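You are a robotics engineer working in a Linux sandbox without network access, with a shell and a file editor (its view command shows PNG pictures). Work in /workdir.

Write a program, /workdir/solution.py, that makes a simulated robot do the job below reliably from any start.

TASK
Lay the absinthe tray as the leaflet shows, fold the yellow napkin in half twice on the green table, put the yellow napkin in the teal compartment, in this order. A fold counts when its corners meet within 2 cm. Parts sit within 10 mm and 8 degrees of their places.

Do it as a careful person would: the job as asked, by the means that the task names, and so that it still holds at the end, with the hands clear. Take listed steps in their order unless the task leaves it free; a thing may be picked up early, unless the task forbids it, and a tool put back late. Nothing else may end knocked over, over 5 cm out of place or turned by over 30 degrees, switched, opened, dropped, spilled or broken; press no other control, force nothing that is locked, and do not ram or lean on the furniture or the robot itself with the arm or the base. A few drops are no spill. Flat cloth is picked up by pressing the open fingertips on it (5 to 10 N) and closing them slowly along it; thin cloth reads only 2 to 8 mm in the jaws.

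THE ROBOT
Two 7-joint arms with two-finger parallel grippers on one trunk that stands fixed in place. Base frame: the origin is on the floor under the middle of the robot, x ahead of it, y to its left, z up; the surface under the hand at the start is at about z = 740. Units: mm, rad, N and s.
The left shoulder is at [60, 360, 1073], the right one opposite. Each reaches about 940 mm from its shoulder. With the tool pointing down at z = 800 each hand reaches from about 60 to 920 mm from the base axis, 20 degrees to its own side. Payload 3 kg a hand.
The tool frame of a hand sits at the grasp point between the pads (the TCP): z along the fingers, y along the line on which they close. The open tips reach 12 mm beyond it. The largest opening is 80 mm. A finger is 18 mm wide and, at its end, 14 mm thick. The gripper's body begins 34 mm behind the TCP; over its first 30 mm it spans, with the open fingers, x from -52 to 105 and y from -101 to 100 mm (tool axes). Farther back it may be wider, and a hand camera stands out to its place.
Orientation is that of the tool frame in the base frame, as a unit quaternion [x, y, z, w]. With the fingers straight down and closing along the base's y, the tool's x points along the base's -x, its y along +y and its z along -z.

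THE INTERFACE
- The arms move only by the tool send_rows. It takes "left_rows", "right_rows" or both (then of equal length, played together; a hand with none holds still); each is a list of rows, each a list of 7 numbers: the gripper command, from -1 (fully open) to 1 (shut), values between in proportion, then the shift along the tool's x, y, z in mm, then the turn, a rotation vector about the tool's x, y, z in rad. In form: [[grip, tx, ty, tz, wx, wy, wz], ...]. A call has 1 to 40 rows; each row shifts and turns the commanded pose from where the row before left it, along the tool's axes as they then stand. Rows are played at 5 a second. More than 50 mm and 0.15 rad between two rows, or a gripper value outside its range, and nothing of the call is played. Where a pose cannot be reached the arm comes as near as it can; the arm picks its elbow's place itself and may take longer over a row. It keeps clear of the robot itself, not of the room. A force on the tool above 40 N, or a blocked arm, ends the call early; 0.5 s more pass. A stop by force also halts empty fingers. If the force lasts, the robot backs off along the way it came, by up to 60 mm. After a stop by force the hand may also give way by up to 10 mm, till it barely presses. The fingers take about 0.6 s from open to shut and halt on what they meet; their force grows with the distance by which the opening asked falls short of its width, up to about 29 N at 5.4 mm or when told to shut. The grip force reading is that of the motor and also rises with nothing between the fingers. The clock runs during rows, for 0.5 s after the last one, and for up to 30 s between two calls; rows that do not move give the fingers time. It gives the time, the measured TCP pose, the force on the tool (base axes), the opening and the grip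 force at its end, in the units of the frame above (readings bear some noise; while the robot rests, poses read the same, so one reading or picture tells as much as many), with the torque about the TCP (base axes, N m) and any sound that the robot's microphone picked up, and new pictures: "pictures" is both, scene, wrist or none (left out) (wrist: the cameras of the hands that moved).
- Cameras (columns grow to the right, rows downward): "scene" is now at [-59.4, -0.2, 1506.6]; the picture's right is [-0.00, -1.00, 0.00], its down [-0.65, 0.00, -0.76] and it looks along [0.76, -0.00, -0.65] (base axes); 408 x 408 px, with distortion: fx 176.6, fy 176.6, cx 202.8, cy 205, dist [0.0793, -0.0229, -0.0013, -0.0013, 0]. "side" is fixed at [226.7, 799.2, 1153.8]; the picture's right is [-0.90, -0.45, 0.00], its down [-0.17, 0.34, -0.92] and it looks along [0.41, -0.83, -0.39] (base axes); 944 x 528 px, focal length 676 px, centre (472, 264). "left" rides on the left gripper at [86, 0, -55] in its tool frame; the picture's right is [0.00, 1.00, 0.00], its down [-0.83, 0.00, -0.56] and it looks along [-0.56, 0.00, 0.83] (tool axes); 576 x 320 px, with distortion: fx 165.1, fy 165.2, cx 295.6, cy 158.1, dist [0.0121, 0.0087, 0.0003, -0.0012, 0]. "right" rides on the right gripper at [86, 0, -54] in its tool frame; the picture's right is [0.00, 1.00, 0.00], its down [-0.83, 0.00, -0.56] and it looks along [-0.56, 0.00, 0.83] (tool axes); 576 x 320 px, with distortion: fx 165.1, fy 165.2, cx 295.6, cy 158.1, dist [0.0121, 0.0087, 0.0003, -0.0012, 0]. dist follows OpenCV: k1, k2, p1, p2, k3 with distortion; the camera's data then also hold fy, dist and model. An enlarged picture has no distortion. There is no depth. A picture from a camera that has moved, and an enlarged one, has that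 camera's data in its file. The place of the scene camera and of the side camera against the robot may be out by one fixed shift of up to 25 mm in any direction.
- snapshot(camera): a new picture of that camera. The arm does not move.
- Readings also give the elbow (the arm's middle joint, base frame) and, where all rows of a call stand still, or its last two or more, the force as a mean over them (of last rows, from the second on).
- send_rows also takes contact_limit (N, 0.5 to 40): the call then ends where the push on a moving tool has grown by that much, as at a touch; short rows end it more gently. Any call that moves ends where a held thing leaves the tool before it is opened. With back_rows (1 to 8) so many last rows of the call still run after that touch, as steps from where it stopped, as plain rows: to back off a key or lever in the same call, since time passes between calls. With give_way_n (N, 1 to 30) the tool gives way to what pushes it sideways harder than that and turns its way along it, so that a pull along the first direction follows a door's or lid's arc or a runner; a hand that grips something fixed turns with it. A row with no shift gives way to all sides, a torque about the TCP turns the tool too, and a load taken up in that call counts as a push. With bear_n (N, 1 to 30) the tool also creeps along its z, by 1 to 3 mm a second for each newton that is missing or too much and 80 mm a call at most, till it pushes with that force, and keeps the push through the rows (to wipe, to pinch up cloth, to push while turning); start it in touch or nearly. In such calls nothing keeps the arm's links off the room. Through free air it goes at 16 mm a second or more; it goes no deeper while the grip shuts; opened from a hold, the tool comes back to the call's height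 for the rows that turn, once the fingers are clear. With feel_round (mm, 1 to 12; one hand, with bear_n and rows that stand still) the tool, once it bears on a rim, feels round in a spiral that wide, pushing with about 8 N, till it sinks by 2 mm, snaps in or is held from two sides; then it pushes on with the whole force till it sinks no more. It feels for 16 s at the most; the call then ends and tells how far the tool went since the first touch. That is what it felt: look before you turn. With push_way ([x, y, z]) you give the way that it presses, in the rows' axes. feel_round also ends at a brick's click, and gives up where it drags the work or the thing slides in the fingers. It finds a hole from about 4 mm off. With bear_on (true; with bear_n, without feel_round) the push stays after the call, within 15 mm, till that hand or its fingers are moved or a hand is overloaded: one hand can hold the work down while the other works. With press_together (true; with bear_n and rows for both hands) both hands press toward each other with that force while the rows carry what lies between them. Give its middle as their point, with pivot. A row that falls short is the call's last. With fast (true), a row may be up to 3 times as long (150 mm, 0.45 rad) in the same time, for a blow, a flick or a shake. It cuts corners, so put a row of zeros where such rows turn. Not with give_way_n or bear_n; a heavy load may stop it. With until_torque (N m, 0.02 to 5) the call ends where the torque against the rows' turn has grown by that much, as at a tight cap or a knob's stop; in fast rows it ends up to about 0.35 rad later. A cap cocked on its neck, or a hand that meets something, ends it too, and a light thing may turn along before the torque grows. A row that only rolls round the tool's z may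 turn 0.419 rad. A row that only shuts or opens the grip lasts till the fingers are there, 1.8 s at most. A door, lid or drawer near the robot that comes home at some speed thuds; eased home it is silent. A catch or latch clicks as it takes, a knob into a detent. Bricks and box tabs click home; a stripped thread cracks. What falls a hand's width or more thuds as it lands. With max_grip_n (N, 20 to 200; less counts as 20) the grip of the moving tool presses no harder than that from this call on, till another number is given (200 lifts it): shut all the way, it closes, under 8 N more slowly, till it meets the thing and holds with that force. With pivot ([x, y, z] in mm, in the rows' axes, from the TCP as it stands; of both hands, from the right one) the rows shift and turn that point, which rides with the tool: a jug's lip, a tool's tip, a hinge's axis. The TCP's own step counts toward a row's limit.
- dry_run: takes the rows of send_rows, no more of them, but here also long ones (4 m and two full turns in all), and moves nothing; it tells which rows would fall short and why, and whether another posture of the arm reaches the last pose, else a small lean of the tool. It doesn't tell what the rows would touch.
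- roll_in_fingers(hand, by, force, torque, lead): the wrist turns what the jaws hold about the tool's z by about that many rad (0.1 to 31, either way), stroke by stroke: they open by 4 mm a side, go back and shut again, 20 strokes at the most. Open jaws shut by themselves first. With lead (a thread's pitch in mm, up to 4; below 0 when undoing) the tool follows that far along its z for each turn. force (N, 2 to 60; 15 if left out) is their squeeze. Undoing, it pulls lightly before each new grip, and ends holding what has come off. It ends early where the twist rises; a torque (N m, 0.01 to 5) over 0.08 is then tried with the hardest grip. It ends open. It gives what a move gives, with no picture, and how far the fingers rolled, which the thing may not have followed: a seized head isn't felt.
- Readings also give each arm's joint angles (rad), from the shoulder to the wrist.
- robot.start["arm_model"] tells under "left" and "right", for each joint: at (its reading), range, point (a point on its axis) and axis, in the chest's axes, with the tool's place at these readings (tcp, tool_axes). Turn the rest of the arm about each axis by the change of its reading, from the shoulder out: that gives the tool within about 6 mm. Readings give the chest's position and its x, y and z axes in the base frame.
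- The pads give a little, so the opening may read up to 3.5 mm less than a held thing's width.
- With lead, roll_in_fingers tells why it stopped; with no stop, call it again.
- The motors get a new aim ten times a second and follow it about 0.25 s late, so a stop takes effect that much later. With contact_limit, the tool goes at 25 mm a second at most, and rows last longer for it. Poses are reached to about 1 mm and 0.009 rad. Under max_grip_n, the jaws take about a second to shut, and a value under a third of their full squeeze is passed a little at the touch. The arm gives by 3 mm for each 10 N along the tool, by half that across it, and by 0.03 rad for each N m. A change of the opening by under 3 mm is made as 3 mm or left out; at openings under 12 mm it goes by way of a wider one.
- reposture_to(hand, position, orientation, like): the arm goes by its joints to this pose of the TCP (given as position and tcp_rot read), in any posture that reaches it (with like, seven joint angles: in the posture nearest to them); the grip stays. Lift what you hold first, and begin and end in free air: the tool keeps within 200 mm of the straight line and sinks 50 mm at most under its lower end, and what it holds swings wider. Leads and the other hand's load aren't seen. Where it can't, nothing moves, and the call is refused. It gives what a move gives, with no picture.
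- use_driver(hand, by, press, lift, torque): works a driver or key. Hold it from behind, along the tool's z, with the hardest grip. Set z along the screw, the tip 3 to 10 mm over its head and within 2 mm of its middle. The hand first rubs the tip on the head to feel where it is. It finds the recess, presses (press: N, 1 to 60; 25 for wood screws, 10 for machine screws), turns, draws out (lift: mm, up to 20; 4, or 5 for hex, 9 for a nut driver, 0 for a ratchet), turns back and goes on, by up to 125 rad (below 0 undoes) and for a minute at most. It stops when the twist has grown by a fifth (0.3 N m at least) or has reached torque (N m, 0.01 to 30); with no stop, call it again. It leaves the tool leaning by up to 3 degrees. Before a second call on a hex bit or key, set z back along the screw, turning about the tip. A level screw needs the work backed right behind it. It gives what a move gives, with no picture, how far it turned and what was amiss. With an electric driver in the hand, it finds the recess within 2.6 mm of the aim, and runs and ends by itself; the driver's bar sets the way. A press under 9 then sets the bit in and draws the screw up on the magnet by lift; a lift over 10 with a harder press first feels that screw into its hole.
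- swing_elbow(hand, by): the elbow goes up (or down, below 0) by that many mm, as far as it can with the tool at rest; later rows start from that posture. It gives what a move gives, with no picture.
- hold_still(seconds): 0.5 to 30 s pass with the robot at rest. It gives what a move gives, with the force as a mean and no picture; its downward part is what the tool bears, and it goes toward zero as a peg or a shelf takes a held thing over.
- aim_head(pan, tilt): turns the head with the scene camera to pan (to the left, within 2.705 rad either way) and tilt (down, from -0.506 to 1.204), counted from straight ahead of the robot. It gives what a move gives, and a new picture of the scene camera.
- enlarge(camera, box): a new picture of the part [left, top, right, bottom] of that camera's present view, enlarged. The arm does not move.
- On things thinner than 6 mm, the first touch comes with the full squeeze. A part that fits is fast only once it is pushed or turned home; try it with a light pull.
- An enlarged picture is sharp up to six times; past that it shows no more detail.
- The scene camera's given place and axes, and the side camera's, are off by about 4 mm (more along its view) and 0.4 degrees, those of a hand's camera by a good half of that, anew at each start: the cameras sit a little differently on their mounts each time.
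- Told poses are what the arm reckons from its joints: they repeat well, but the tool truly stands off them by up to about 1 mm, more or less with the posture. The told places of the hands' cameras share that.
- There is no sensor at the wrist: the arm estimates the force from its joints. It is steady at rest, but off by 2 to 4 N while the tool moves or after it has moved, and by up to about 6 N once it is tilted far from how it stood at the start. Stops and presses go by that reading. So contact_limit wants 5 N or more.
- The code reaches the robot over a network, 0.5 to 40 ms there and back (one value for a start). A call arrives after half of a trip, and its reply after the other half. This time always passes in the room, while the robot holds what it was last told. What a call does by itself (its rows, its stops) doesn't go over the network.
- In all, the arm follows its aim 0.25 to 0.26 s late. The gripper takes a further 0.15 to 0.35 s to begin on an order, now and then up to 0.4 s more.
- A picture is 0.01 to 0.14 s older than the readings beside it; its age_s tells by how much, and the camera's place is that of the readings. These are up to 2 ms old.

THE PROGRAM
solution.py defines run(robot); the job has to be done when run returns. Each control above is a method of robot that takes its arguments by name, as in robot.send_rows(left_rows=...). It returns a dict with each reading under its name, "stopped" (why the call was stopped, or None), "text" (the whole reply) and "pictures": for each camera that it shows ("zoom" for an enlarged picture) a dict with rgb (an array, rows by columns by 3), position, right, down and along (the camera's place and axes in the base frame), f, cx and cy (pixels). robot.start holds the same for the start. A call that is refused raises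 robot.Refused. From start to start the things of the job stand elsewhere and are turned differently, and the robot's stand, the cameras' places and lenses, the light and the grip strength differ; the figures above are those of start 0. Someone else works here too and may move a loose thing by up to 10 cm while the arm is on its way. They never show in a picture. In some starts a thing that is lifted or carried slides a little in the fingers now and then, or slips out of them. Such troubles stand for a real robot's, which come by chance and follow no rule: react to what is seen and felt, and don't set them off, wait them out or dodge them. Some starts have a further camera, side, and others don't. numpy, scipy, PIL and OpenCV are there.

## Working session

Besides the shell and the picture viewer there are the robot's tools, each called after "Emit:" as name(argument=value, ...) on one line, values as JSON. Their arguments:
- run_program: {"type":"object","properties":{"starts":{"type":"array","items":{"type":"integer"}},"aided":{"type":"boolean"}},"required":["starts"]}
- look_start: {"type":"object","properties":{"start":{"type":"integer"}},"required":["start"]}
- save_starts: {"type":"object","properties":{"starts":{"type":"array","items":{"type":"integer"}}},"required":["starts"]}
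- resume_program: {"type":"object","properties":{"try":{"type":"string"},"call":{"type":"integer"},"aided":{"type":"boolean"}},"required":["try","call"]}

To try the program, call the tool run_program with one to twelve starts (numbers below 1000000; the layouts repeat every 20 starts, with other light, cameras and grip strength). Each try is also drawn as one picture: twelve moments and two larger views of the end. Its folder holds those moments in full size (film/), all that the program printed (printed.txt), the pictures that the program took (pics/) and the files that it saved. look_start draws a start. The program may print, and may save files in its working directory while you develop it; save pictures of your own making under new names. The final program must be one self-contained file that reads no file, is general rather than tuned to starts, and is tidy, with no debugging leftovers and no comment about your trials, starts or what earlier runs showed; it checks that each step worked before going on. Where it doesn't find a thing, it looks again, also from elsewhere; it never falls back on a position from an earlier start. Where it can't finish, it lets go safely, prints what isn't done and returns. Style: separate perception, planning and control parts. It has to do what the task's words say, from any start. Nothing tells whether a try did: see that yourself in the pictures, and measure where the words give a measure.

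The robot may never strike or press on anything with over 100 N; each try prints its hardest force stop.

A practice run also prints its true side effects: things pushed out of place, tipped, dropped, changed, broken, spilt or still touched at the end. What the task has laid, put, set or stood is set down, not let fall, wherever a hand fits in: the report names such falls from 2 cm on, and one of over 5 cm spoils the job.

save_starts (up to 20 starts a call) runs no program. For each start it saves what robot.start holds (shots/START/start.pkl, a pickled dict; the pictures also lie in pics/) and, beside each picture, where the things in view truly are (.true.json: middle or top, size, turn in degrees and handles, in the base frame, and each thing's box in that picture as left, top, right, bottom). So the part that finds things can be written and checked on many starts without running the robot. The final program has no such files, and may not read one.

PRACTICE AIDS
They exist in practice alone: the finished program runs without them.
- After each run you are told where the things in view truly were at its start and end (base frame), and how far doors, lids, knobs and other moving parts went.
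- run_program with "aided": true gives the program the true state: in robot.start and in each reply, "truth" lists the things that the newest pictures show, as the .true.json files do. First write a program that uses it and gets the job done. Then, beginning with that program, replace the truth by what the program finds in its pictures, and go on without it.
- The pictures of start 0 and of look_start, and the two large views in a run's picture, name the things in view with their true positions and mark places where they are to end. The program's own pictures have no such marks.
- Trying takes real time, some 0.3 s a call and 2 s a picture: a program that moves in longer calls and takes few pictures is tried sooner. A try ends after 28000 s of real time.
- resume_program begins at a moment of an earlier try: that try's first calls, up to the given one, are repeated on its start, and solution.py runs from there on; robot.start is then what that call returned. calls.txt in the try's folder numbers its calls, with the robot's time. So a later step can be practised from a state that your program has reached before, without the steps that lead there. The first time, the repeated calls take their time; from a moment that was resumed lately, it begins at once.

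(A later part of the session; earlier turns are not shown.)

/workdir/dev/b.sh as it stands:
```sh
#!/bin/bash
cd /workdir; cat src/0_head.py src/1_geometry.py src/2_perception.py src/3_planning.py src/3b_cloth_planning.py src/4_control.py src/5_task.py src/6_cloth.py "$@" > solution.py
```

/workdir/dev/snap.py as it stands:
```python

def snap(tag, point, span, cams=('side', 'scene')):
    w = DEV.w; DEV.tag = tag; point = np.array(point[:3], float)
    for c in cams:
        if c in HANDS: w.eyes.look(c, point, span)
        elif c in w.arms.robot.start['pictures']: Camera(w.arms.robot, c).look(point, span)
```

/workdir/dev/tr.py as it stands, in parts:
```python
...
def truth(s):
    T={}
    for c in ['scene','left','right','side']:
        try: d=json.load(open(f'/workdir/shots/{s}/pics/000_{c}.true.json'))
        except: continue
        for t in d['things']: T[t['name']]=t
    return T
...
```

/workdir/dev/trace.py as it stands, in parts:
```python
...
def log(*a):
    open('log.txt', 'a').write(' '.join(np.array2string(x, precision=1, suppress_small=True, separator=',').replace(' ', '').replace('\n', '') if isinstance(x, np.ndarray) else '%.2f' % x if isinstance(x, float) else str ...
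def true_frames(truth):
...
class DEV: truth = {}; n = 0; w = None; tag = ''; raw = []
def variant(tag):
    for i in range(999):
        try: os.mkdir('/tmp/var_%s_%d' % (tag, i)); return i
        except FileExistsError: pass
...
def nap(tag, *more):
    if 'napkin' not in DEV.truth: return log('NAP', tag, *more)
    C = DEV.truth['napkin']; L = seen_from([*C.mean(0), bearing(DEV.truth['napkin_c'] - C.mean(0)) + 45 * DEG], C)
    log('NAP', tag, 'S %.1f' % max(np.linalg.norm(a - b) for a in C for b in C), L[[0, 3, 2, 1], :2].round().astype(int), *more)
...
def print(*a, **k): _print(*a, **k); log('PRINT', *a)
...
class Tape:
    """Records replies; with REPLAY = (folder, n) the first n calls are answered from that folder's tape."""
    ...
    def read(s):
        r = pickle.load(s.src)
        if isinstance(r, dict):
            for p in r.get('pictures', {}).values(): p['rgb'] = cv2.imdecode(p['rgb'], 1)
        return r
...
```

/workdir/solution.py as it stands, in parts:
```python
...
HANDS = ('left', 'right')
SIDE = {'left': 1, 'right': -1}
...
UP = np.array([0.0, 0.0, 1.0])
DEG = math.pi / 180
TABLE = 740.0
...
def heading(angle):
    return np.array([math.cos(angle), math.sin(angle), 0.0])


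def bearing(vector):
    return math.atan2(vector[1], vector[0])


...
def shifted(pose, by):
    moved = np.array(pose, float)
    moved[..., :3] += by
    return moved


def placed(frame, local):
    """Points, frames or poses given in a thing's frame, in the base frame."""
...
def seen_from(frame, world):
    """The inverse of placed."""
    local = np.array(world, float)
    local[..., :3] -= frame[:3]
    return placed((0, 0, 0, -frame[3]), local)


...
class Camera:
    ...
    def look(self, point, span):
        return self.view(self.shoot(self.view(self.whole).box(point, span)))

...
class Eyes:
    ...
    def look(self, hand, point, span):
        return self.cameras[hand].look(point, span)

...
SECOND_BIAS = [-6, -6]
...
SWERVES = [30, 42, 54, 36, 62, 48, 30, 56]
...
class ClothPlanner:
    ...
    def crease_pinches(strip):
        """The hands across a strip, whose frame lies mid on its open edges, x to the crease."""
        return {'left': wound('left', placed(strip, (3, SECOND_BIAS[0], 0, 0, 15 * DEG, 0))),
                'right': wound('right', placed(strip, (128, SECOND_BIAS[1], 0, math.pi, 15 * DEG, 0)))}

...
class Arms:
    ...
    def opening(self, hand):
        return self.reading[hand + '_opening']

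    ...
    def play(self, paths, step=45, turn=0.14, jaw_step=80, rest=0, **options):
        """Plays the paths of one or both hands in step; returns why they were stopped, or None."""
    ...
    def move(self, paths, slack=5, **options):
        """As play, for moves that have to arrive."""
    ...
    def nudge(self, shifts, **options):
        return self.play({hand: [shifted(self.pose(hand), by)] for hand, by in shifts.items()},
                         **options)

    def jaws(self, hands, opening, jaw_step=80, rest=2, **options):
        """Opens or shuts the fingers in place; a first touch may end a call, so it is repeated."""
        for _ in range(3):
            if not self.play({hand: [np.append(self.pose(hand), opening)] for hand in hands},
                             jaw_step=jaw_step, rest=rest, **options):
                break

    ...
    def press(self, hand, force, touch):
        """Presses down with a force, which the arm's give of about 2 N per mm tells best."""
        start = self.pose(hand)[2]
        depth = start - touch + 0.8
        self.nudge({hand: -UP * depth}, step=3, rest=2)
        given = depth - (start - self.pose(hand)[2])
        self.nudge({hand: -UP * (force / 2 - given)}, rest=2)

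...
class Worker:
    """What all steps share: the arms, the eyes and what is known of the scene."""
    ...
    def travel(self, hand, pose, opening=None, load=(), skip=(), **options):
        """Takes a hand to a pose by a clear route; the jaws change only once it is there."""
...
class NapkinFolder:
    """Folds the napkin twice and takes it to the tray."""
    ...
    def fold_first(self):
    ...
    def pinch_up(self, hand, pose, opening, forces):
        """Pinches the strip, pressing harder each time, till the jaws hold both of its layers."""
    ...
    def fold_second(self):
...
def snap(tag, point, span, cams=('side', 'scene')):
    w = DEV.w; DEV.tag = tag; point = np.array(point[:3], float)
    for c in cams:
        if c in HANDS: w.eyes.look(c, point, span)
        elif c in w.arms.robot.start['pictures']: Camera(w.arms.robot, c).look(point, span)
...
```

View /tmp/m.png

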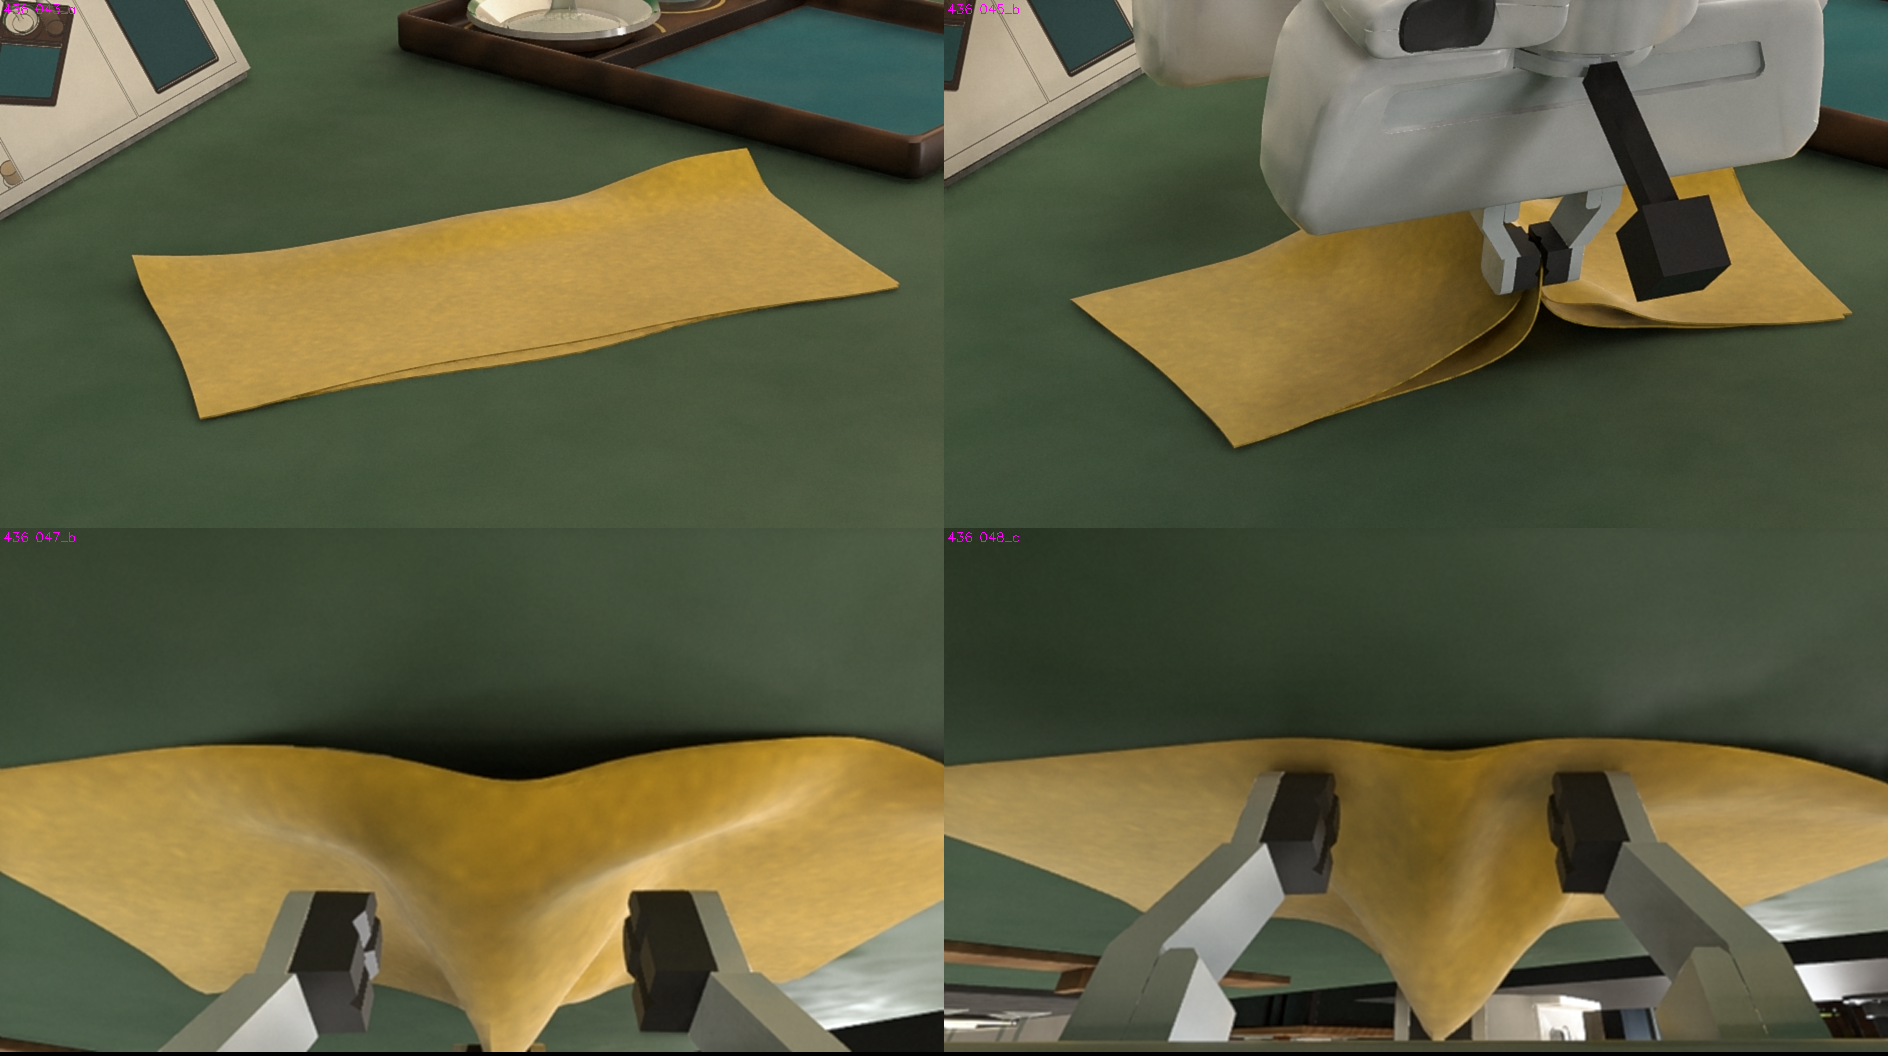

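```bash
cd /workdir; cat > dev/y.py <<'E'

# ---- cloth-only harness with true perception
def head_truth(point, span, tag):
    DEV.tag = tag; DEV.w.eyes.head.look(np.array(point[:3], float), span); return DEV.truth['napkin']
def begin(robot):
    w = Worker(robot); f = NapkinFolder(w); DEV.truth.update(true_frames(robot.start['truth']))
    w.scene.update({k: v for k, v in DEV.truth.items() if not k.startswith('napkin')}); w.eyes.napkin = DEV.truth['napkin'] * [1, 1, 0] + UP * 741
    f.look_at_napkin = lambda *a: None
    w.eyes.flat_napkin = lambda hand: w.eyes.napkin; w.eyes.napkin_sides = lambda: w.eyes.napkin
    def strip(hand, way):
        C = head_truth(w.eyes.napkin.mean(0), 330, 'strip'); NL, NR, FR, FL = C
        r = np.array([*C.mean(0)[:2], 741, bearing(NL + FL - NR - FR) - math.pi / 2]); r = placed(r, (-1.5, 2, 0, 0))
        log('NAP strip', r[3] / DEG, seen_from(r, C)[[0, 3, 2, 1], :2].round().astype(int)); return r
    w.eyes.strip = strip
    return w, f
def final(point, tag='free'):
    w = DEV.w
    w.arms.play({h: [shifted(w.arms.pose(h), (0, 170 * SIDE[h], 1020 - w.arms.pose(h)[2]))] for h in HANDS})
    head_truth(point, 260, tag); nap(tag); snap(tag, point, 200, ('side',))
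def run(robot):
    try: trial(Tape(robot))
    except Exception: log(traceback.format_exc()); print('EXC')
E
cat > dev/y1.py <<'E'
SECOND_BIAS[:] = -2, -2
SWERVES[:] = [30]
def left_only(f, pitch, step):
    arms, w = f.arms, f.worker; strip = f.eyes.strip('left', 0); P = f.planner.crease_pinches(strip)['left']; across = heading(strip[3])
    arms.nudge({'right': np.array([0, -200, 60])})
    w.travel('left', shifted(P, UP * 60), 60); arms.move({'left': [shifted(P, UP * 24)]}, step=30)
    f.pinch_up('left', P, 60, (7,))
    end = placed(strip, (75, 90, 12, math.pi / 2)); top = placed(end, (-185, 0, 230))
    pose = lambda q, p: np.array([*q[:3], P[3], p * DEG, 0])
    arms.move({'left': [shifted(P, UP * 45), pose(placed(strip, (35, 0, 120)), (15 + pitch) / 2), pose(placed(strip, (75, 0, 242)), pitch), pose(top, pitch)]}, step=15, rest=3, slack=15)
    head_truth(top - UP * 110, 280, 'hang'); snap('hang', top - UP * 110, 280, ('side',)); log('open', arms.opening('left'))
    arms.move({'left': [pose(placed(end, q), pitch * k) for q, k in zip([(-185, 0, 190), (-140, 0, 150), (-50, 0, 60), (0, 0, 8)], (1, 1, 1, .5))]}, step=step, slack=15)
    mid = placed(end, (-90, 0, -10)); head_truth(mid, 260, 'laid'); nap('laid')
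    arms.jaws(['left'], 30, jaw_step=15, rest=0); arms.nudge({'left': UP * 60}); final(mid)
def tent(rise, at, opening, z):
    def pinch_crease(self, strip):
        arms, pinches = self.arms, self.planner.crease_pinches(strip); across = heading(strip[3])
        pinches['right'] = shifted(pinches['right'], across * (at - 128))
        self.worker.travel('left', shifted(pinches['left'], UP * 150 - 60 * across), 60)
        self.worker.travel('right', shifted(pinches['right'], UP * 150 + 40 * across), opening)
        for heights in ((60, 82), (24, 61)):
            arms.move({hand: [shifted(pinches[hand], UP * z)] for hand, z in zip(HANDS, heights)}, step=30)
        self.pinch_up('left', pinches['left'], 60, (7,))
        arms.nudge({'left': UP * rise}, step=10, rest=2); Q = placed(strip, (at, 0, 5)); snap('t', Q, 110, ('right',))
        arms.play({'right': [shifted(pinches['right'], UP * z)]}, step=8, rest=2); snap('t', Q, 110, ('right',))
        arms.jaws(['right'], 0, jaw_step=6, rest=3); log('NAP took right', arms.opening('right')); snap('t', Q, 110, ('right',))
        arms.play({hand: [shifted(pose, UP * 60)] for hand, pose in pinches.items()}, step=10)
    NapkinFolder.pinch_crease = pinch_crease
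def trial(robot):
    v = variant('y1'); w, f = begin(robot); f.fold_first()
    k = v % 12; log('VARIANT', k)
    if k < 4: return left_only(f, (15, -30, 0, -15)[k], 15)
    if k < 10: tent(*[(50, 120, 60, 18), (70, 120, 60, 18), (70, 120, 60, 25), (50, 128, 46, 18), (70, 128, 46, 22), (90, 120, 60, 28)][k - 4])
    f.fold_second(); final(f.eyes.napkin.mean(0))
E
bash dev/b.sh dev/trace.py dev/snap.py dev/y.py dev/y1.py; python3 -c "import ast;ast.parse(open('solution.py').read())"
```

```text
(no output)
```

Emit:
run_program(starts=[441,444,445,448,459,461,464,465,468,479,481,484], aided=true)

```text
start 441: the program ran to its end; ended at 79 s after 37 calls; force stops 0; side effects: none; picture: runs/068_start441/film.png
truly, at the start (base frame, mm): walnut serving tray middle [505.0, -369.0, 751.0], turned -168.0 degrees; corked water carafe middle [699.0, 450.0, 794.0], turned -124.0 degrees; green-rimmed saucer middle [469.0, 252.0, 749.0], turned -116.0 degrees; absinthe glass middle [608.0, 264.0, 803.0], turned -152.0 degrees; slotted spoon middle [464.0, 412.0, 760.0], turned 166.0 degrees; sugar cube middle [714.0, 240.0, 748.0], turned 143.0 degrees; yellow napkin middle [516.0, 4.0, 740.0], its own corners [[353.0, 154.0, 741.0], [366.0, -148.0, 741.0], [670.0, -140.0, 741.0], [656.0, 162.0, 741.0]], 100% lying open; green table top [670.0, 0.0, 740.0], turned -90.0 degrees; teal compartment top [491.0, -305.0, 746.0], turned -168.0 degrees; leaflet middle [812.0, -128.0, 873.0], turned -93.0 degrees; spoon rest middle [482.0, 408.0, 749.0], turned -104.0 degrees
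truly, at the end (base frame, mm): walnut serving tray middle [505.0, -369.0, 751.0], turned -168.0 degrees; corked water carafe middle [699.0, 450.0, 794.0], turned -124.0 degrees; green-rimmed saucer middle [469.0, 252.0, 749.0], turned -116.0 degrees; absinthe glass middle [608.0, 264.0, 803.0], turned -152.0 degrees; slotted spoon middle [464.0, 412.0, 760.0], turned 166.0 degrees; sugar cube middle [714.0, 240.0, 748.0], turned 143.0 degrees; yellow napkin middle [468.0, -26.0, 743.0], its own corners [[523.0, 128.0, 742.0], [324.0, -58.0, 742.0], [321.0, -57.0, 741.0], [517.0, 118.0, 741.0]], 50% lying open; green table top [670.0, 0.0, 740.0], turned -90.0 degrees; teal compartment top [491.0, -305.0, 746.0], turned -168.0 degrees; spoon rest middle [482.0, 408.0, 749.0], turned -104.0 degrees; leaflet middle [812.0, -128.0, 873.0], turned -93.0 degrees

start 444: the program ran to its end; ended at 101 s after 42 calls; force stops 0; side effects: none; picture: runs/068_start444/film.png
truly, at the start (base frame, mm): walnut serving tray middle [656.0, -367.0, 751.0], turned -104.0 degrees; corked water carafe middle [804.0, 340.0, 794.0], turned -155.0 degrees; green-rimmed saucer middle [481.0, 226.0, 749.0], turned 16.0 degrees; absinthe glass middle [694.0, 286.0, 803.0], turned -21.0 degrees; slotted spoon middle [551.0, 387.0, 760.0], turned 178.0 degrees; sugar cube middle [593.0, 308.0, 748.0], turned 170.0 degrees; yellow napkin middle [616.0, 4.0, 740.0], its own corners [[453.0, 154.0, 741.0], [466.0, -148.0, 741.0], [770.0, -141.0, 741.0], [756.0, 162.0, 741.0]], 100% lying open; green table top [770.0, 0.0, 740.0], turned -90.0 degrees; teal compartment top [591.0, -351.0, 746.0], turned -104.0 degrees; spoon rest middle [570.0, 386.0, 749.0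], turned -92.0 degrees; leaflet middle [883.0, 65.0, 873.0], turned -88.0 degrees
truly, at the end (base frame, mm): walnut serving tray middle [656.0, -367.0, 751.0], turned -104.0 degrees; corked water carafe middle [804.0, 340.0, 794.0], turned -155.0 degrees; green-rimmed saucer middle [481.0, 226.0, 749.0], turned 16.0 degrees; absinthe glass middle [694.0, 286.0, 803.0], turned -21.0 degrees; slotted spoon middle [551.0, 387.0, 760.0], turned 178.0 degrees; sugar cube middle [593.0, 308.0, 748.0], turned 170.0 degrees; yellow napkin middle [594.0, 25.0, 747.0], its own corners [[498.0, 6.0, 741.0], [493.0, 1.0, 743.0], [496.0, -2.0, 742.0], [507.0, -5.0, 741.0]], 26% lying open; green table top [770.0, 0.0, 740.0], turned -90.0 degrees; teal compartment top [591.0, -351.0, 746.0], turned -104.0 degrees; spoon rest middle [570.0, 386.0, 749.0], turned -92.0 degrees; leaflet middle [883.0, 65.0, 873.0], turned -88.0 degrees

start 445: the program ran to its end; ended at 88 s after 34 calls; force stops 0; side effects: none; picture: runs/068_start445/film.png
truly, at the start (base frame, mm): walnut serving tray middle [605.0, -377.0, 751.0], turned -17.0 degrees; corked water carafe middle [696.0, 284.0, 794.0], turned -79.0 degrees; green-rimmed saucer middle [504.0, 263.0, 749.0], turned -80.0 degrees; absinthe glass middle [518.0, 469.0, 803.0], turned -133.0 degrees; slotted spoon middle [601.0, 375.0, 760.0], turned 180.0 degrees; sugar cube middle [718.0, 182.0, 748.0], turned 168.0 degrees; yellow napkin middle [650.0, 3.0, 740.0], its own corners [[483.0, 149.0, 741.0], [504.0, -153.0, 741.0], [808.0, -137.0, 741.0], [786.0, 165.0, 741.0]], 100% lying open; green table top [770.0, 0.0, 740.0], turned -90.0 degrees; teal compartment top [586.0, -440.0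, 746.0], turned -17.0 degrees; spoon rest middle [620.0, 375.0, 749.0], turned -90.0 degrees
truly, at the end (base frame, mm): walnut serving tray middle [605.0, -377.0, 751.0], turned -17.0 degrees; corked water carafe middle [696.0, 284.0, 794.0], turned -79.0 degrees; green-rimmed saucer middle [504.0, 263.0, 749.0], turned -80.0 degrees; absinthe glass middle [518.0, 469.0, 803.0], turned -133.0 degrees; slotted spoon middle [601.0, 375.0, 760.0], turned 180.0 degrees; sugar cube middle [718.0, 182.0, 748.0], turned 168.0 degrees; yellow napkin middle [628.0, 7.0, 748.0], its own corners [[530.0, 57.0, 741.0], [533.0, 30.0, 743.0], [535.0, 28.0, 741.0], [538.0, 32.0, 741.0]], 28% lying open; green table top [770.0, 0.0, 740.0], turned -90.0 degrees; teal compartment top [586.0, -440.0, 746.0], turned -17.0 degrees; spoon rest middle [620.0, 375.0, 749.0], turned -90.0 degrees; leaflet middle [938.0, -11.0, 873.0], turned -84.0 degrees

start 448: the program ran to its end; ended at 105 s after 42 calls; force stops 0; side effects: none; picture: runs/068_start448/film.png
truly, at the start (base frame, mm): walnut serving tray middle [672.0, -429.0, 751.0], turned -85.0 degrees; corked water carafe middle [768.0, 220.0, 794.0], turned 40.0 degrees; green-rimmed saucer middle [542.0, 170.0, 749.0], turned -91.0 degrees; absinthe glass middle [613.0, 420.0, 803.0], turned -74.0 degrees; slotted spoon middle [651.0, 325.0, 760.0], turned 180.0 degrees; sugar cube middle [566.0, 251.0, 748.0], turned 2.0 degrees; yellow napkin middle [650.0, -15.0, 740.0], its own corners [[490.0, 137.0, 741.0], [499.0, -164.0, 741.0], [802.0, -160.0, 741.0], [790.0, 142.0, 741.0]], 100% lying open; green table top [820.0, -50.0, 740.0], turned -90.0 degrees; teal compartment top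 [606.0, -435.0, 746.0], turned -85.0 degrees; spoon rest middle [670.0, 325.0, 749.0], turned -90.0 degrees
truly, at the end (base frame, mm): walnut serving tray middle [672.0, -429.0, 751.0], turned -85.0 degrees; corked water carafe middle [768.0, 220.0, 794.0], turned 40.0 degrees; green-rimmed saucer middle [542.0, 170.0, 749.0], turned -91.0 degrees; absinthe glass middle [613.0, 420.0, 803.0], turned -74.0 degrees; slotted spoon middle [651.0, 325.0, 760.0], turned 180.0 degrees; sugar cube middle [566.0, 251.0, 748.0], turned 2.0 degrees; yellow napkin middle [635.0, -1.0, 744.0], its own corners [[535.0, 0.0, 741.0], [532.0, -11.0, 743.0], [536.0, -13.0, 742.0], [537.0, -10.0, 741.0]], 28% lying open; green table top [820.0, -50.0, 740.0], turned -90.0 degrees; teal compartment top [606.0, -435.0, 746.0], turned -85.0 degrees; spoon rest middle [670.0, 325.0, 749.0], turned -90.0 degrees; leaflet middle [1043.0, -93.0, 873.0], turned -92.0 degrees

start 459: the program ran to its end; ended at 73 s after 33 calls; force stops 0; side effects: none; picture: runs/068_start459/film.png
truly, at the start (base frame, mm): walnut serving tray middle [637.0, -380.0, 751.0], turned -22.0 degrees; corked water carafe middle [810.0, 212.0, 794.0], turned 175.0 degrees; green-rimmed saucer middle [526.0, 243.0, 749.0], turned -25.0 degrees; absinthe glass middle [634.0, 485.0, 803.0], turned 75.0 degrees; slotted spoon middle [543.0, 376.0, 760.0], turned 177.0 degrees; sugar cube middle [776.0, 413.0, 748.0], turned 60.0 degrees; yellow napkin middle [616.0, 4.0, 740.0], its own corners [[453.0, 154.0, 741.0], [466.0, -148.0, 741.0], [770.0, -140.0, 741.0], [756.0, 162.0, 741.0]], 100% lying open; green table top [770.0, 0.0, 740.0], turned -90.0 degrees; teal compartment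 top [612.0, -442.0, 746.0], turned -22.0 degrees; spoon rest middle [562.0, 375.0, 749.0], turned -93.0 degrees
truly, at the end (base frame, mm): walnut serving tray middle [637.0, -380.0, 751.0], turned -22.0 degrees; corked water carafe middle [810.0, 212.0, 794.0], turned 175.0 degrees; green-rimmed saucer middle [526.0, 243.0, 749.0], turned -25.0 degrees; absinthe glass middle [634.0, 485.0, 803.0], turned 75.0 degrees; slotted spoon middle [543.0, 376.0, 760.0], turned 177.0 degrees; sugar cube middle [776.0, 413.0, 748.0], turned 60.0 degrees; yellow napkin middle [616.0, -44.0, 747.0], its own corners [[564.0, 30.0, 741.0], [527.0, -5.0, 742.0], [524.0, 0.0, 741.0], [532.0, -23.0, 741.0]], 27% lying open; green table top [770.0, 0.0, 740.0], turned -90.0 degrees; teal compartment top [612.0, -442.0, 746.0], turned -22.0 degrees; spoon rest middle [562.0, 375.0, 749.0], turned -93.0 degrees

start 461: the program ran to its end; ended at 91 s after 41 calls; force stops 0; side effects: none; picture: runs/068_start461/film.png
truly, at the start (base frame, mm): walnut serving tray middle [505.0, -369.0, 751.0], turned -168.0 degrees; corked water carafe middle [699.0, 450.0, 794.0], turned -124.0 degrees; green-rimmed saucer middle [469.0, 252.0, 749.0], turned -116.0 degrees; absinthe glass middle [608.0, 263.0, 803.0], turned -152.0 degrees; slotted spoon middle [464.0, 412.0, 760.0], turned 166.0 degrees; sugar cube middle [714.0, 240.0, 748.0], turned 143.0 degrees; yellow napkin middle [516.0, 4.0, 740.0], its own corners [[353.0, 154.0, 741.0], [366.0, -148.0, 741.0], [670.0, -141.0, 741.0], [656.0, 162.0, 741.0]], 100% lying open; green table top [670.0, 0.0, 740.0], turned -90.0 degrees; teal compartment top [491.0, -305.0, 746.0], turned -168.0 degrees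; leaflet middle [811.0, -128.0, 873.0], turned -93.0 degrees; spoon rest middle [482.0, 408.0, 749.0], turned -104.0 degrees
truly, at the end (base frame, mm): walnut serving tray middle [505.0, -369.0, 751.0], turned -168.0 degrees; corked water carafe middle [699.0, 450.0, 794.0], turned -124.0 degrees; green-rimmed saucer middle [469.0, 252.0, 749.0], turned -116.0 degrees; absinthe glass middle [608.0, 263.0, 803.0], turned -152.0 degrees; slotted spoon middle [464.0, 412.0, 760.0], turned 166.0 degrees; sugar cube middle [714.0, 240.0, 748.0], turned 143.0 degrees; yellow napkin middle [533.0, 43.0, 747.0], its own corners [[441.0, 29.0, 741.0], [429.0, 26.0, 743.0], [434.0, 24.0, 742.0], [446.0, 20.0, 741.0]], 26% lying open; green table top [670.0, 0.0, 740.0], turned -90.0 degrees; teal compartment top [491.0, -305.0, 746.0], turned -168.0 degrees; leaflet middle [811.0, -128.0, 873.0], turned -93.0 degrees; spoon rest middle [482.0, 408.0, 749.0], turned -104.0 degrees

start 464: the program ran to its end; ended at 95 s after 41 calls; force stops 0; side effects: none; picture: runs/068_start464/film.png
truly, at the start (base frame, mm): walnut serving tray middle [656.0, -367.0, 751.0], turned -104.0 degrees; corked water carafe middle [804.0, 340.0, 794.0], turned -155.0 degrees; green-rimmed saucer middle [481.0, 226.0, 749.0], turned 16.0 degrees; absinthe glass middle [694.0, 286.0, 803.0], turned -21.0 degrees; slotted spoon middle [551.0, 387.0, 760.0], turned 178.0 degrees; sugar cube middle [593.0, 308.0, 748.0], turned 170.0 degrees; yellow napkin middle [616.0, 4.0, 740.0], its own corners [[453.0, 154.0, 741.0], [466.0, -148.0, 741.0], [770.0, -141.0, 741.0], [756.0, 162.0, 741.0]], 100% lying open; green table top [770.0, 0.0, 740.0], turned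 -90.0 degrees; teal compartment top [591.0, -351.0, 746.0], turned -104.0 degrees; spoon rest middle [570.0, 386.0, 749.0], turned -92.0 degrees; leaflet middle [883.0, 65.0, 873.0], turned -88.0 degrees
truly, at the end (base frame, mm): walnut serving tray middle [656.0, -367.0, 751.0], turned -104.0 degrees; corked water carafe middle [804.0, 340.0, 794.0], turned -155.0 degrees; green-rimmed saucer middle [481.0, 226.0, 749.0], turned 16.0 degrees; absinthe glass middle [694.0, 286.0, 803.0], turned -21.0 degrees; slotted spoon middle [551.0, 387.0, 760.0], turned 178.0 degrees; sugar cube middle [593.0, 308.0, 748.0], turned 170.0 degrees; yellow napkin middle [606.0, 32.0, 746.0], its own corners [[509.0, 29.0, 741.0], [508.0, -5.0, 741.0], [510.0, -6.0, 741.0], [537.0, 10.0, 740.0]], 28% lying open; green table top [770.0, 0.0, 740.0], turned -90.0 degrees; teal compartment top [591.0, -351.0, 746.0], turned -104.0 degrees; spoon rest middle [570.0, 386.0, 749.0], turned -92.0 degrees; leaflet middle [883.0, 65.0, 873.0], turned -88.0 degrees

start 465: the program ran to its end; ended at 73 s after 33 calls; force stops 0; side effects: none; picture: runs/068_start465/film.png
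truly, at the start (base frame, mm): walnut serving tray middle [605.0, -377.0, 751.0], turned -17.0 degrees; corked water carafe middle [696.0, 284.0, 794.0], turned -79.0 degrees; green-rimmed saucer middle [504.0, 263.0, 749.0], turned -80.0 degrees; absinthe glass middle [518.0, 469.0, 803.0], turned -133.0 degrees; slotted spoon middle [601.0, 375.0, 760.0], turned 180.0 degrees; sugar cube middle [718.0, 182.0, 748.0], turned 168.0 degrees; yellow napkin middle [650.0, 3.0, 740.0], its own corners [[483.0, 149.0, 741.0], [504.0, -153.0, 741.0], [808.0, -137.0, 741.0], [786.0, 165.0, 741.0]], 100% lying open; green table top [770.0, 0.0, 740.0], turned -90.0 degrees; teal compartment top [586.0, -440.0, 746.0], turned -17.0 degrees; spoon rest middle [620.0, 375.0, 749.0], turned -90.0 degrees; leaflet middle [938.0, -11.0, 873.0], turned -84.0 degrees
truly, at the end (base frame, mm): walnut serving tray middle [605.0, -377.0, 751.0], turned -17.0 degrees; corked water carafe middle [696.0, 284.0, 794.0], turned -79.0 degrees; green-rimmed saucer middle [504.0, 263.0, 749.0], turned -80.0 degrees; absinthe glass middle [518.0, 469.0, 803.0], turned -133.0 degrees; slotted spoon middle [601.0, 375.0, 760.0], turned 180.0 degrees; sugar cube middle [718.0, 182.0, 748.0], turned 168.0 degrees; yellow napkin middle [608.0, 24.0, 745.0], its own corners [[528.0, 105.0, 741.0], [528.0, 69.0, 744.0], [526.0, 69.0, 743.0], [529.0, 83.0, 741.0]], 29% lying open; green table top [770.0, 0.0, 740.0], turned -90.0 degrees; teal compartment top [586.0, -440.0, 746.0], turned -17.0 degrees; spoon rest middle [620.0, 375.0, 749.0], turned -90.0 degrees; leaflet middle [938.0, -11.0, 873.0], turned -84.0 degrees

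start 468: the program ran to its end; ended at 76 s after 33 calls; force stops 0; side effects: none; picture: runs/068_start468/film.png
truly, at the start (base frame, mm): walnut serving tray middle [672.0, -429.0, 751.0], turned -85.0 degrees; corked water carafe middle [768.0, 220.0, 794.0], turned 40.0 degrees; green-rimmed saucer middle [542.0, 170.0, 749.0], turned -91.0 degrees; absinthe glass middle [613.0, 420.0, 803.0], turned -74.0 degrees; slotted spoon middle [651.0, 325.0, 760.0], turned 180.0 degrees; sugar cube middle [566.0, 251.0, 748.0], turned 2.0 degrees; yellow napkin middle [650.0, -15.0, 740.0], its own corners [[490.0, 137.0, 741.0], [499.0, -164.0, 741.0], [802.0, -160.0, 741.0], [790.0, 142.0, 741.0]], 100% lying open; green table top [820.0, -50.0, 740.0], turned -90.0 degrees; teal compartment top [606.0, -435.0, 746.0], turned -85.0 degrees; spoon rest middle [670.0, 325.0, 749.0], turned -90.0 degrees
truly, at the end (base frame, mm): walnut serving tray middle [672.0, -429.0, 751.0], turned -85.0 degrees; corked water carafe middle [768.0, 220.0, 794.0], turned 40.0 degrees; green-rimmed saucer middle [542.0, 170.0, 749.0], turned -91.0 degrees; absinthe glass middle [613.0, 420.0, 803.0], turned -74.0 degrees; slotted spoon middle [651.0, 325.0, 760.0], turned 180.0 degrees; sugar cube middle [566.0, 251.0, 748.0], turned 2.0 degrees; yellow napkin middle [693.0, 7.0, 747.0], its own corners [[598.0, 43.0, 741.0], [592.0, 10.0, 742.0], [599.0, 11.0, 741.0], [605.0, 12.0, 741.0]], 29% lying open; green table top [820.0, -50.0, 740.0], turned -90.0 degrees; teal compartment top [606.0, -435.0, 746.0], turned -85.0 degrees; spoon rest middle [670.0, 325.0, 749.0], turned -90.0 degrees

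start 479: the program ran to its end; ended at 98 s after 41 calls; force stops 0; side effects: none; picture: runs/068_start479/film.png
truly, at the start (base frame, mm): walnut serving tray middle [637.0, -380.0, 751.0], turned -22.0 degrees; corked water carafe middle [810.0, 212.0, 794.0], turned 175.0 degrees; green-rimmed saucer middle [526.0, 243.0, 749.0], turned -25.0 degrees; absinthe glass middle [634.0, 485.0, 803.0], turned 75.0 degrees; slotted spoon middle [543.0, 376.0, 760.0], turned 177.0 degrees; sugar cube middle [776.0, 413.0, 748.0], turned 60.0 degrees; yellow napkin middle [616.0, 4.0, 740.0], its own corners [[453.0, 154.0, 741.0], [466.0, -148.0, 741.0], [770.0, -140.0, 741.0], [756.0, 162.0, 741.0]], 100% lying open; green table top [770.0, 0.0, 740.0], turned -90.0 degrees; teal compartment top [612.0, -442.0, 746.0], turned -22.0 degrees; spoon rest middle [562.0, 375.0, 749.0], turned -93.0 degrees
truly, at the end (base frame, mm): walnut serving tray middle [637.0, -380.0, 751.0], turned -22.0 degrees; corked water carafe middle [810.0, 212.0, 794.0], turned 175.0 degrees; green-rimmed saucer middle [526.0, 243.0, 749.0], turned -25.0 degrees; absinthe glass middle [634.0, 485.0, 803.0], turned 75.0 degrees; slotted spoon middle [543.0, 376.0, 760.0], turned 177.0 degrees; sugar cube middle [776.0, 413.0, 748.0], turned 60.0 degrees; yellow napkin middle [584.0, 19.0, 745.0], its own corners [[484.0, 23.0, 741.0], [481.0, 12.0, 743.0], [484.0, 10.0, 742.0], [489.0, 14.0, 741.0]], 28% lying open; green table top [770.0, 0.0, 740.0], turned -90.0 degrees; teal compartment top [612.0, -442.0, 746.0], turned -22.0 degrees; spoon rest middle [562.0, 375.0, 749.0], turned -93.0 degrees; leaflet middle [983.0, -55.0, 873.0], turned -81.0 degrees

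start 481: the program ran to its end; ended at 105 s after 41 calls; force stops 0; side effects: none; picture: runs/068_start481/film.png
truly, at the start (base frame, mm): walnut serving tray middle [505.0, -369.0, 751.0], turned -168.0 degrees; corked water carafe middle [699.0, 450.0, 794.0], turned -124.0 degrees; green-rimmed saucer middle [469.0, 252.0, 749.0], turned -116.0 degrees; absinthe glass middle [608.0, 263.0, 803.0], turned -152.0 degrees; slotted spoon middle [464.0, 412.0, 760.0], turned 166.0 degrees; sugar cube middle [714.0, 240.0, 748.0], turned 143.0 degrees; yellow napkin middle [516.0, 4.0, 740.0], its own corners [[353.0, 154.0, 741.0], [366.0, -148.0, 741.0], [670.0, -141.0, 741.0], [656.0, 162.0, 741.0]], 100% lying open; green table top [670.0, 0.0, 740.0], turned -90.0 degrees; teal compartment top [491.0, -305.0, 746.0], turned -168.0 degrees; spoon rest middle [482.0, 408.0, 749.0], turned -104.0 degrees; leaflet middle [811.0, -128.0, 873.0], turned -93.0 degrees
truly, at the end (base frame, mm): walnut serving tray middle [505.0, -369.0, 751.0], turned -168.0 degrees; corked water carafe middle [699.0, 450.0, 794.0], turned -124.0 degrees; green-rimmed saucer middle [469.0, 252.0, 749.0], turned -116.0 degrees; absinthe glass middle [608.0, 263.0, 803.0], turned -152.0 degrees; slotted spoon middle [464.0, 412.0, 760.0], turned 166.0 degrees; sugar cube middle [714.0, 240.0, 748.0], turned 143.0 degrees; yellow napkin middle [534.0, 54.0, 748.0], its own corners [[462.0, 89.0, 741.0], [430.0, 30.0, 741.0], [433.0, 26.0, 741.0], [475.0, 32.0, 740.0]], 28% lying open; green table top [670.0, 0.0, 740.0], turned -90.0 degrees; teal compartment top [491.0, -305.0, 746.0], turned -168.0 degrees; leaflet middle [811.0, -128.0, 873.0],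 turned -93.0 degrees; spoon rest middle [482.0, 408.0, 749.0], turned -104.0 degrees

start 484: the program ran to its end; ended at 91 s after 42 calls; force stops 0; side effects: none; picture: runs/068_start484/film.png
truly, at the start (base frame, mm): walnut serving tray middle [656.0, -367.0, 751.0], turned -104.0 degrees; corked water carafe middle [804.0, 340.0, 794.0], turned -155.0 degrees; green-rimmed saucer middle [481.0, 226.0, 749.0], turned 16.0 degrees; absinthe glass middle [694.0, 286.0, 803.0], turned -21.0 degrees; slotted spoon middle [551.0, 387.0, 760.0], turned 178.0 degrees; sugar cube middle [593.0, 309.0, 748.0], turned 170.0 degrees; yellow napkin middle [616.0, 4.0, 740.0], its own corners [[453.0, 154.0, 741.0], [466.0, -148.0, 741.0], [770.0, -140.0, 741.0], [756.0, 162.0, 741.0]], 100% lying open; green table top [770.0, 0.0, 740.0], turned -90.0 degrees; teal compartment top [592.0, -351.0, 746.0], turned -104.0 degrees; leaflet middle [883.0, 65.0, 873.0], turned -88.0 degrees; spoon rest middle [570.0, 386.0, 749.0], turned -92.0 degrees
truly, at the end (base frame, mm): walnut serving tray middle [656.0, -367.0, 751.0], turned -104.0 degrees; corked water carafe middle [804.0, 340.0, 794.0], turned -155.0 degrees; green-rimmed saucer middle [481.0, 226.0, 749.0], turned 16.0 degrees; absinthe glass middle [694.0, 286.0, 803.0], turned -21.0 degrees; slotted spoon middle [551.0, 387.0, 760.0], turned 178.0 degrees; sugar cube middle [593.0, 309.0, 748.0], turned 170.0 degrees; yellow napkin middle [598.0, 30.0, 749.0], its own corners [[533.0, 55.0, 741.0], [487.0, 5.0, 741.0], [493.0, 1.0, 741.0], [545.0, 5.0, 741.0]], 28% lying open; green table top [770.0, 0.0, 740.0], turned -90.0 degrees; teal compartment top [592.0, -351.0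, 746.0], turned -104.0 degrees; spoon rest middle [570.0, 386.0, 749.0], turned -92.0 degrees; leaflet middle [883.0, 65.0, 873.0], turned -88.0 degrees
```

```bash
cd /workdir; for r in runs/068*; do echo "$r $(grep -hE 'VARIANT|NAP (strip|took|pinch|tips|laid|free)|open|Error|Trouble' $r/log.txt | sed 's/ #.*//; s/NAP //' | tr '\n' '|')"; done | sort -k3,3 
```

```text
runs/068_start448 pinch 1.90 2.20|VARIANT 10|strip -44.40 [[-3,152],[6,146],[3,-154],[0,-152]]|took left 3.30|took right 2.60|pinch 3.30 2.60|tips S 14.2 [[6,6],[1,-3],[-3,-4],[-4,1]] seen 12.4 n 3 x-F 89|free S 13.1 [[6,6],[0,-2],[-3,-4],[-4,1]]|
runs/068_start445 pinch 2.00 2.00|VARIANT 2|strip -43.86 [[-1,153],[4,145],[3,-155],[0,-151]]|took left 3.60|open 3.20|laid S 29.4 [[6,20],[0,-6],[-3,-8],[-3,-5]]|free S 29.4 [[6,20],[1,-6],[-3,-8],[-4,-6]]|
runs/068_start479 pinch 2.00 2.00|VARIANT 11|strip -43.39 [[-2,152],[5,146],[3,-156],[0,-151]]|took left 3.40|took right 2.50|pinch 3.40 2.50|tips S 13.0 [[6,6],[2,-4],[-4,-3],[-4,1]] seen 11.5 n 3 x-F 42|free S 13.0 [[6,6],[2,-4],[-4,-3],[-4,1]]|
runs/068_start444 pinch 2.20 2.20|VARIANT 8|strip -43.52 [[-1,153],[4,144],[4,-156],[-1,-150]]|took left 3.20|took right 2.40|pinch 3.20 2.40|tips S 15.4 [[5,4],[1,-10],[-3,1],[-4,5]] seen 2.0 n 2 x-F 64|free S 15.4 [[5,3],[0,-10],[-3,1],[-2,5]]|
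runs/068_start461 pinch 2.20 2.20|VARIANT 4|strip -43.32 [[-1,153],[4,144],[3,-155],[0,-150]]|took left 3.30|took right 3.00|pinch 3.00 3.00|tips S 17.8 [[7,0],[1,-10],[-3,2],[-4,8]] seen 1.3 n 2 x-F 117|free S 18.1 [[5,-1],[1,-10],[-3,2],[-4,8]]|
runs/068_start468 pinch 2.20 2.20|VARIANT 0|strip -43.99 [[-2,152],[5,146],[3,-155],[0,-151]]|took left 3.30|open 3.30|laid S 29.4 [[10,18],[1,-10],[-3,-6],[-8,-2]]|free S 33.6 [[14,19],[1,-10],[-5,-7],[-11,-3]]|
runs/068_start484 pinch 2.20 2.20|VARIANT 5|strip -43.52 [[-2,152],[5,145],[3,-155],[0,-150]]|took left 3.20|took right 5.40|pinch 3.00 3.80|tips S 64.4 [[39,11],[10,-30],[-24,6],[-25,13]] seen 1.0 n 2 x-F 82|free S 67.9 [[42,8],[9,-31],[-25,8],[-25,16]]|
runs/068_start441 pinch 2.30 2.30|VARIANT 7|strip -44.13 [[-2,152],[5,146],[3,-155],[0,-151]]|took left 3.60|took right 0.00|pinch 3.30 0.00|free S 273.9 [[90,106],[86,96],[-89,-101],[-86,-101]]|
runs/068_start459 pinch 2.30 2.30|VARIANT 3|strip -43.66 [[-2,152],[5,145],[3,-155],[0,-150]]|took left 3.40|open 3.40|laid S 60.5 [[32,21],[-11,-21],[-12,4],[-9,-4]]|free S 61.9 [[34,21],[-11,-21],[-12,3],[-11,-3]]|
runs/068_start464 pinch 2.30 2.30|VARIANT 6|strip -43.38 [[0,152],[3,143],[4,-153],[-1,-150]]|took left 2.90|took right 2.90|pinch 2.90 2.70|tips S 37.2 [[15,20],[14,-15],[-13,-3],[-16,-1]] seen 67.6 n 5 x-F 82|free S 35.0 [[16,17],[13,-17],[-14,-1],[-14,1]]|
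runs/068_start481 pinch 2.30 2.00|VARIANT 9|strip -43.72 [[-1,153],[4,143],[4,-155],[-1,-150]]|took left 2.90|took right 2.30|pinch 2.90 2.30|tips S 70.5 [[43,20],[8,-26],[-25,1],[-26,5]] seen 1.5 n 2 x-F 131|free S 69.4 [[43,18],[6,-27],[-25,2],[-24,7]]|
runs/068_start465 pinch 2.40 2.40|VARIANT 1|strip -43.59 [[-1,153],[4,144],[3,-155],[0,-150]]|took left 3.70|open 3.50|laid S 35.2 [[3,23],[1,1],[-5,-12],[0,-11]]|free S 36.1 [[4,23],[1,1],[-4,-12],[-2,-12]]|
```

```bash
cd /workdir; sed -i 's/^SECOND_BIAS = .*/SECOND_BIAS = [-2, -2]/' src/3b_cloth_planning.py; cat > dev/y2.py <<'E'
SWERVES[:] = [30]
def make(at, bias, opening=46, force=3, rise=28.5):
    def pinch_crease(self, strip):
        arms, pinches = self.arms, self.planner.crease_pinches(strip); across = heading(strip[3])
        pinches['right'] = shifted(pinches['right'], across * (at - 128) + heading(strip[3] + math.pi / 2) * (bias + 2))
        self.worker.travel('left', shifted(pinches['left'], UP * 150 - 60 * across), 60)
        self.worker.travel('right', shifted(pinches['right'], UP * 150 + 40 * across), opening)
        for heights in ((60, 82), (24, 41)):
            arms.move({hand: [shifted(pinches[hand], UP * z)] for hand, z in zip(HANDS, heights)}, step=30)
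        self.pinch_up('left', pinches['left'], 60, (7,))
        arms.nudge({'left': UP * rise}, step=10, rest=2); Q = placed(strip, (at, bias, 5)); snap('t', Q, 110, ('right',))
        arms.play({'right': [shifted(pinches['right'], UP * 19)]}, step=11, rest=2)
        arms.press('right', force, TABLE + 15.4); log('NAP z %.1f' % arms.pose('right')[2]); snap('t', Q, 110, ('right',))
        arms.jaws(['right'], 0, jaw_step=4, rest=3); log('NAP took right', arms.opening('right')); snap('t', Q, 110, ('right',))
        arms.nudge({'right': UP * 1.5})
        height = arms.pose('right')[2] + 25 - strip[2]
        arms.play({hand: [shifted(pose, UP * height)] for hand, pose in pinches.items()}, step=10); snap('t', Q + UP * 20, 110, ('right',))
    NapkinFolder.pinch_crease = pinch_crease
def trial(robot):
    v = variant('y2'); w, f = begin(robot); f.fold_first()
    k = ((120, 128, 138)[v % 3], (-13, -8, 3, 8)[v // 3 % 4]); log('VARIANT', '%d/%d' % k)
    make(*k); f.fold_second(); final(f.eyes.napkin.mean(0))
E
cat > dev/ys.sh <<'E'
cd /workdir; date; for r in runs/$1*; do echo "${r##*start} $(grep -hE 'VARIANT' $r/log.txt | sed 's/ #.*//; s/VARIANT //') $(grep -hE "NAP (${2:-z|pinch|free})|Error|Trouble" $r/log.txt | sed 's/ #.*//; s/NAP //' | tr '\n' '|')"; done | sort -k2,2V
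E
bash dev/b.sh dev/trace.py dev/snap.py dev/y.py dev/y2.py; python3 -c "import ast;ast.parse(open('solution.py').read())"
```

```text
(no output)
```

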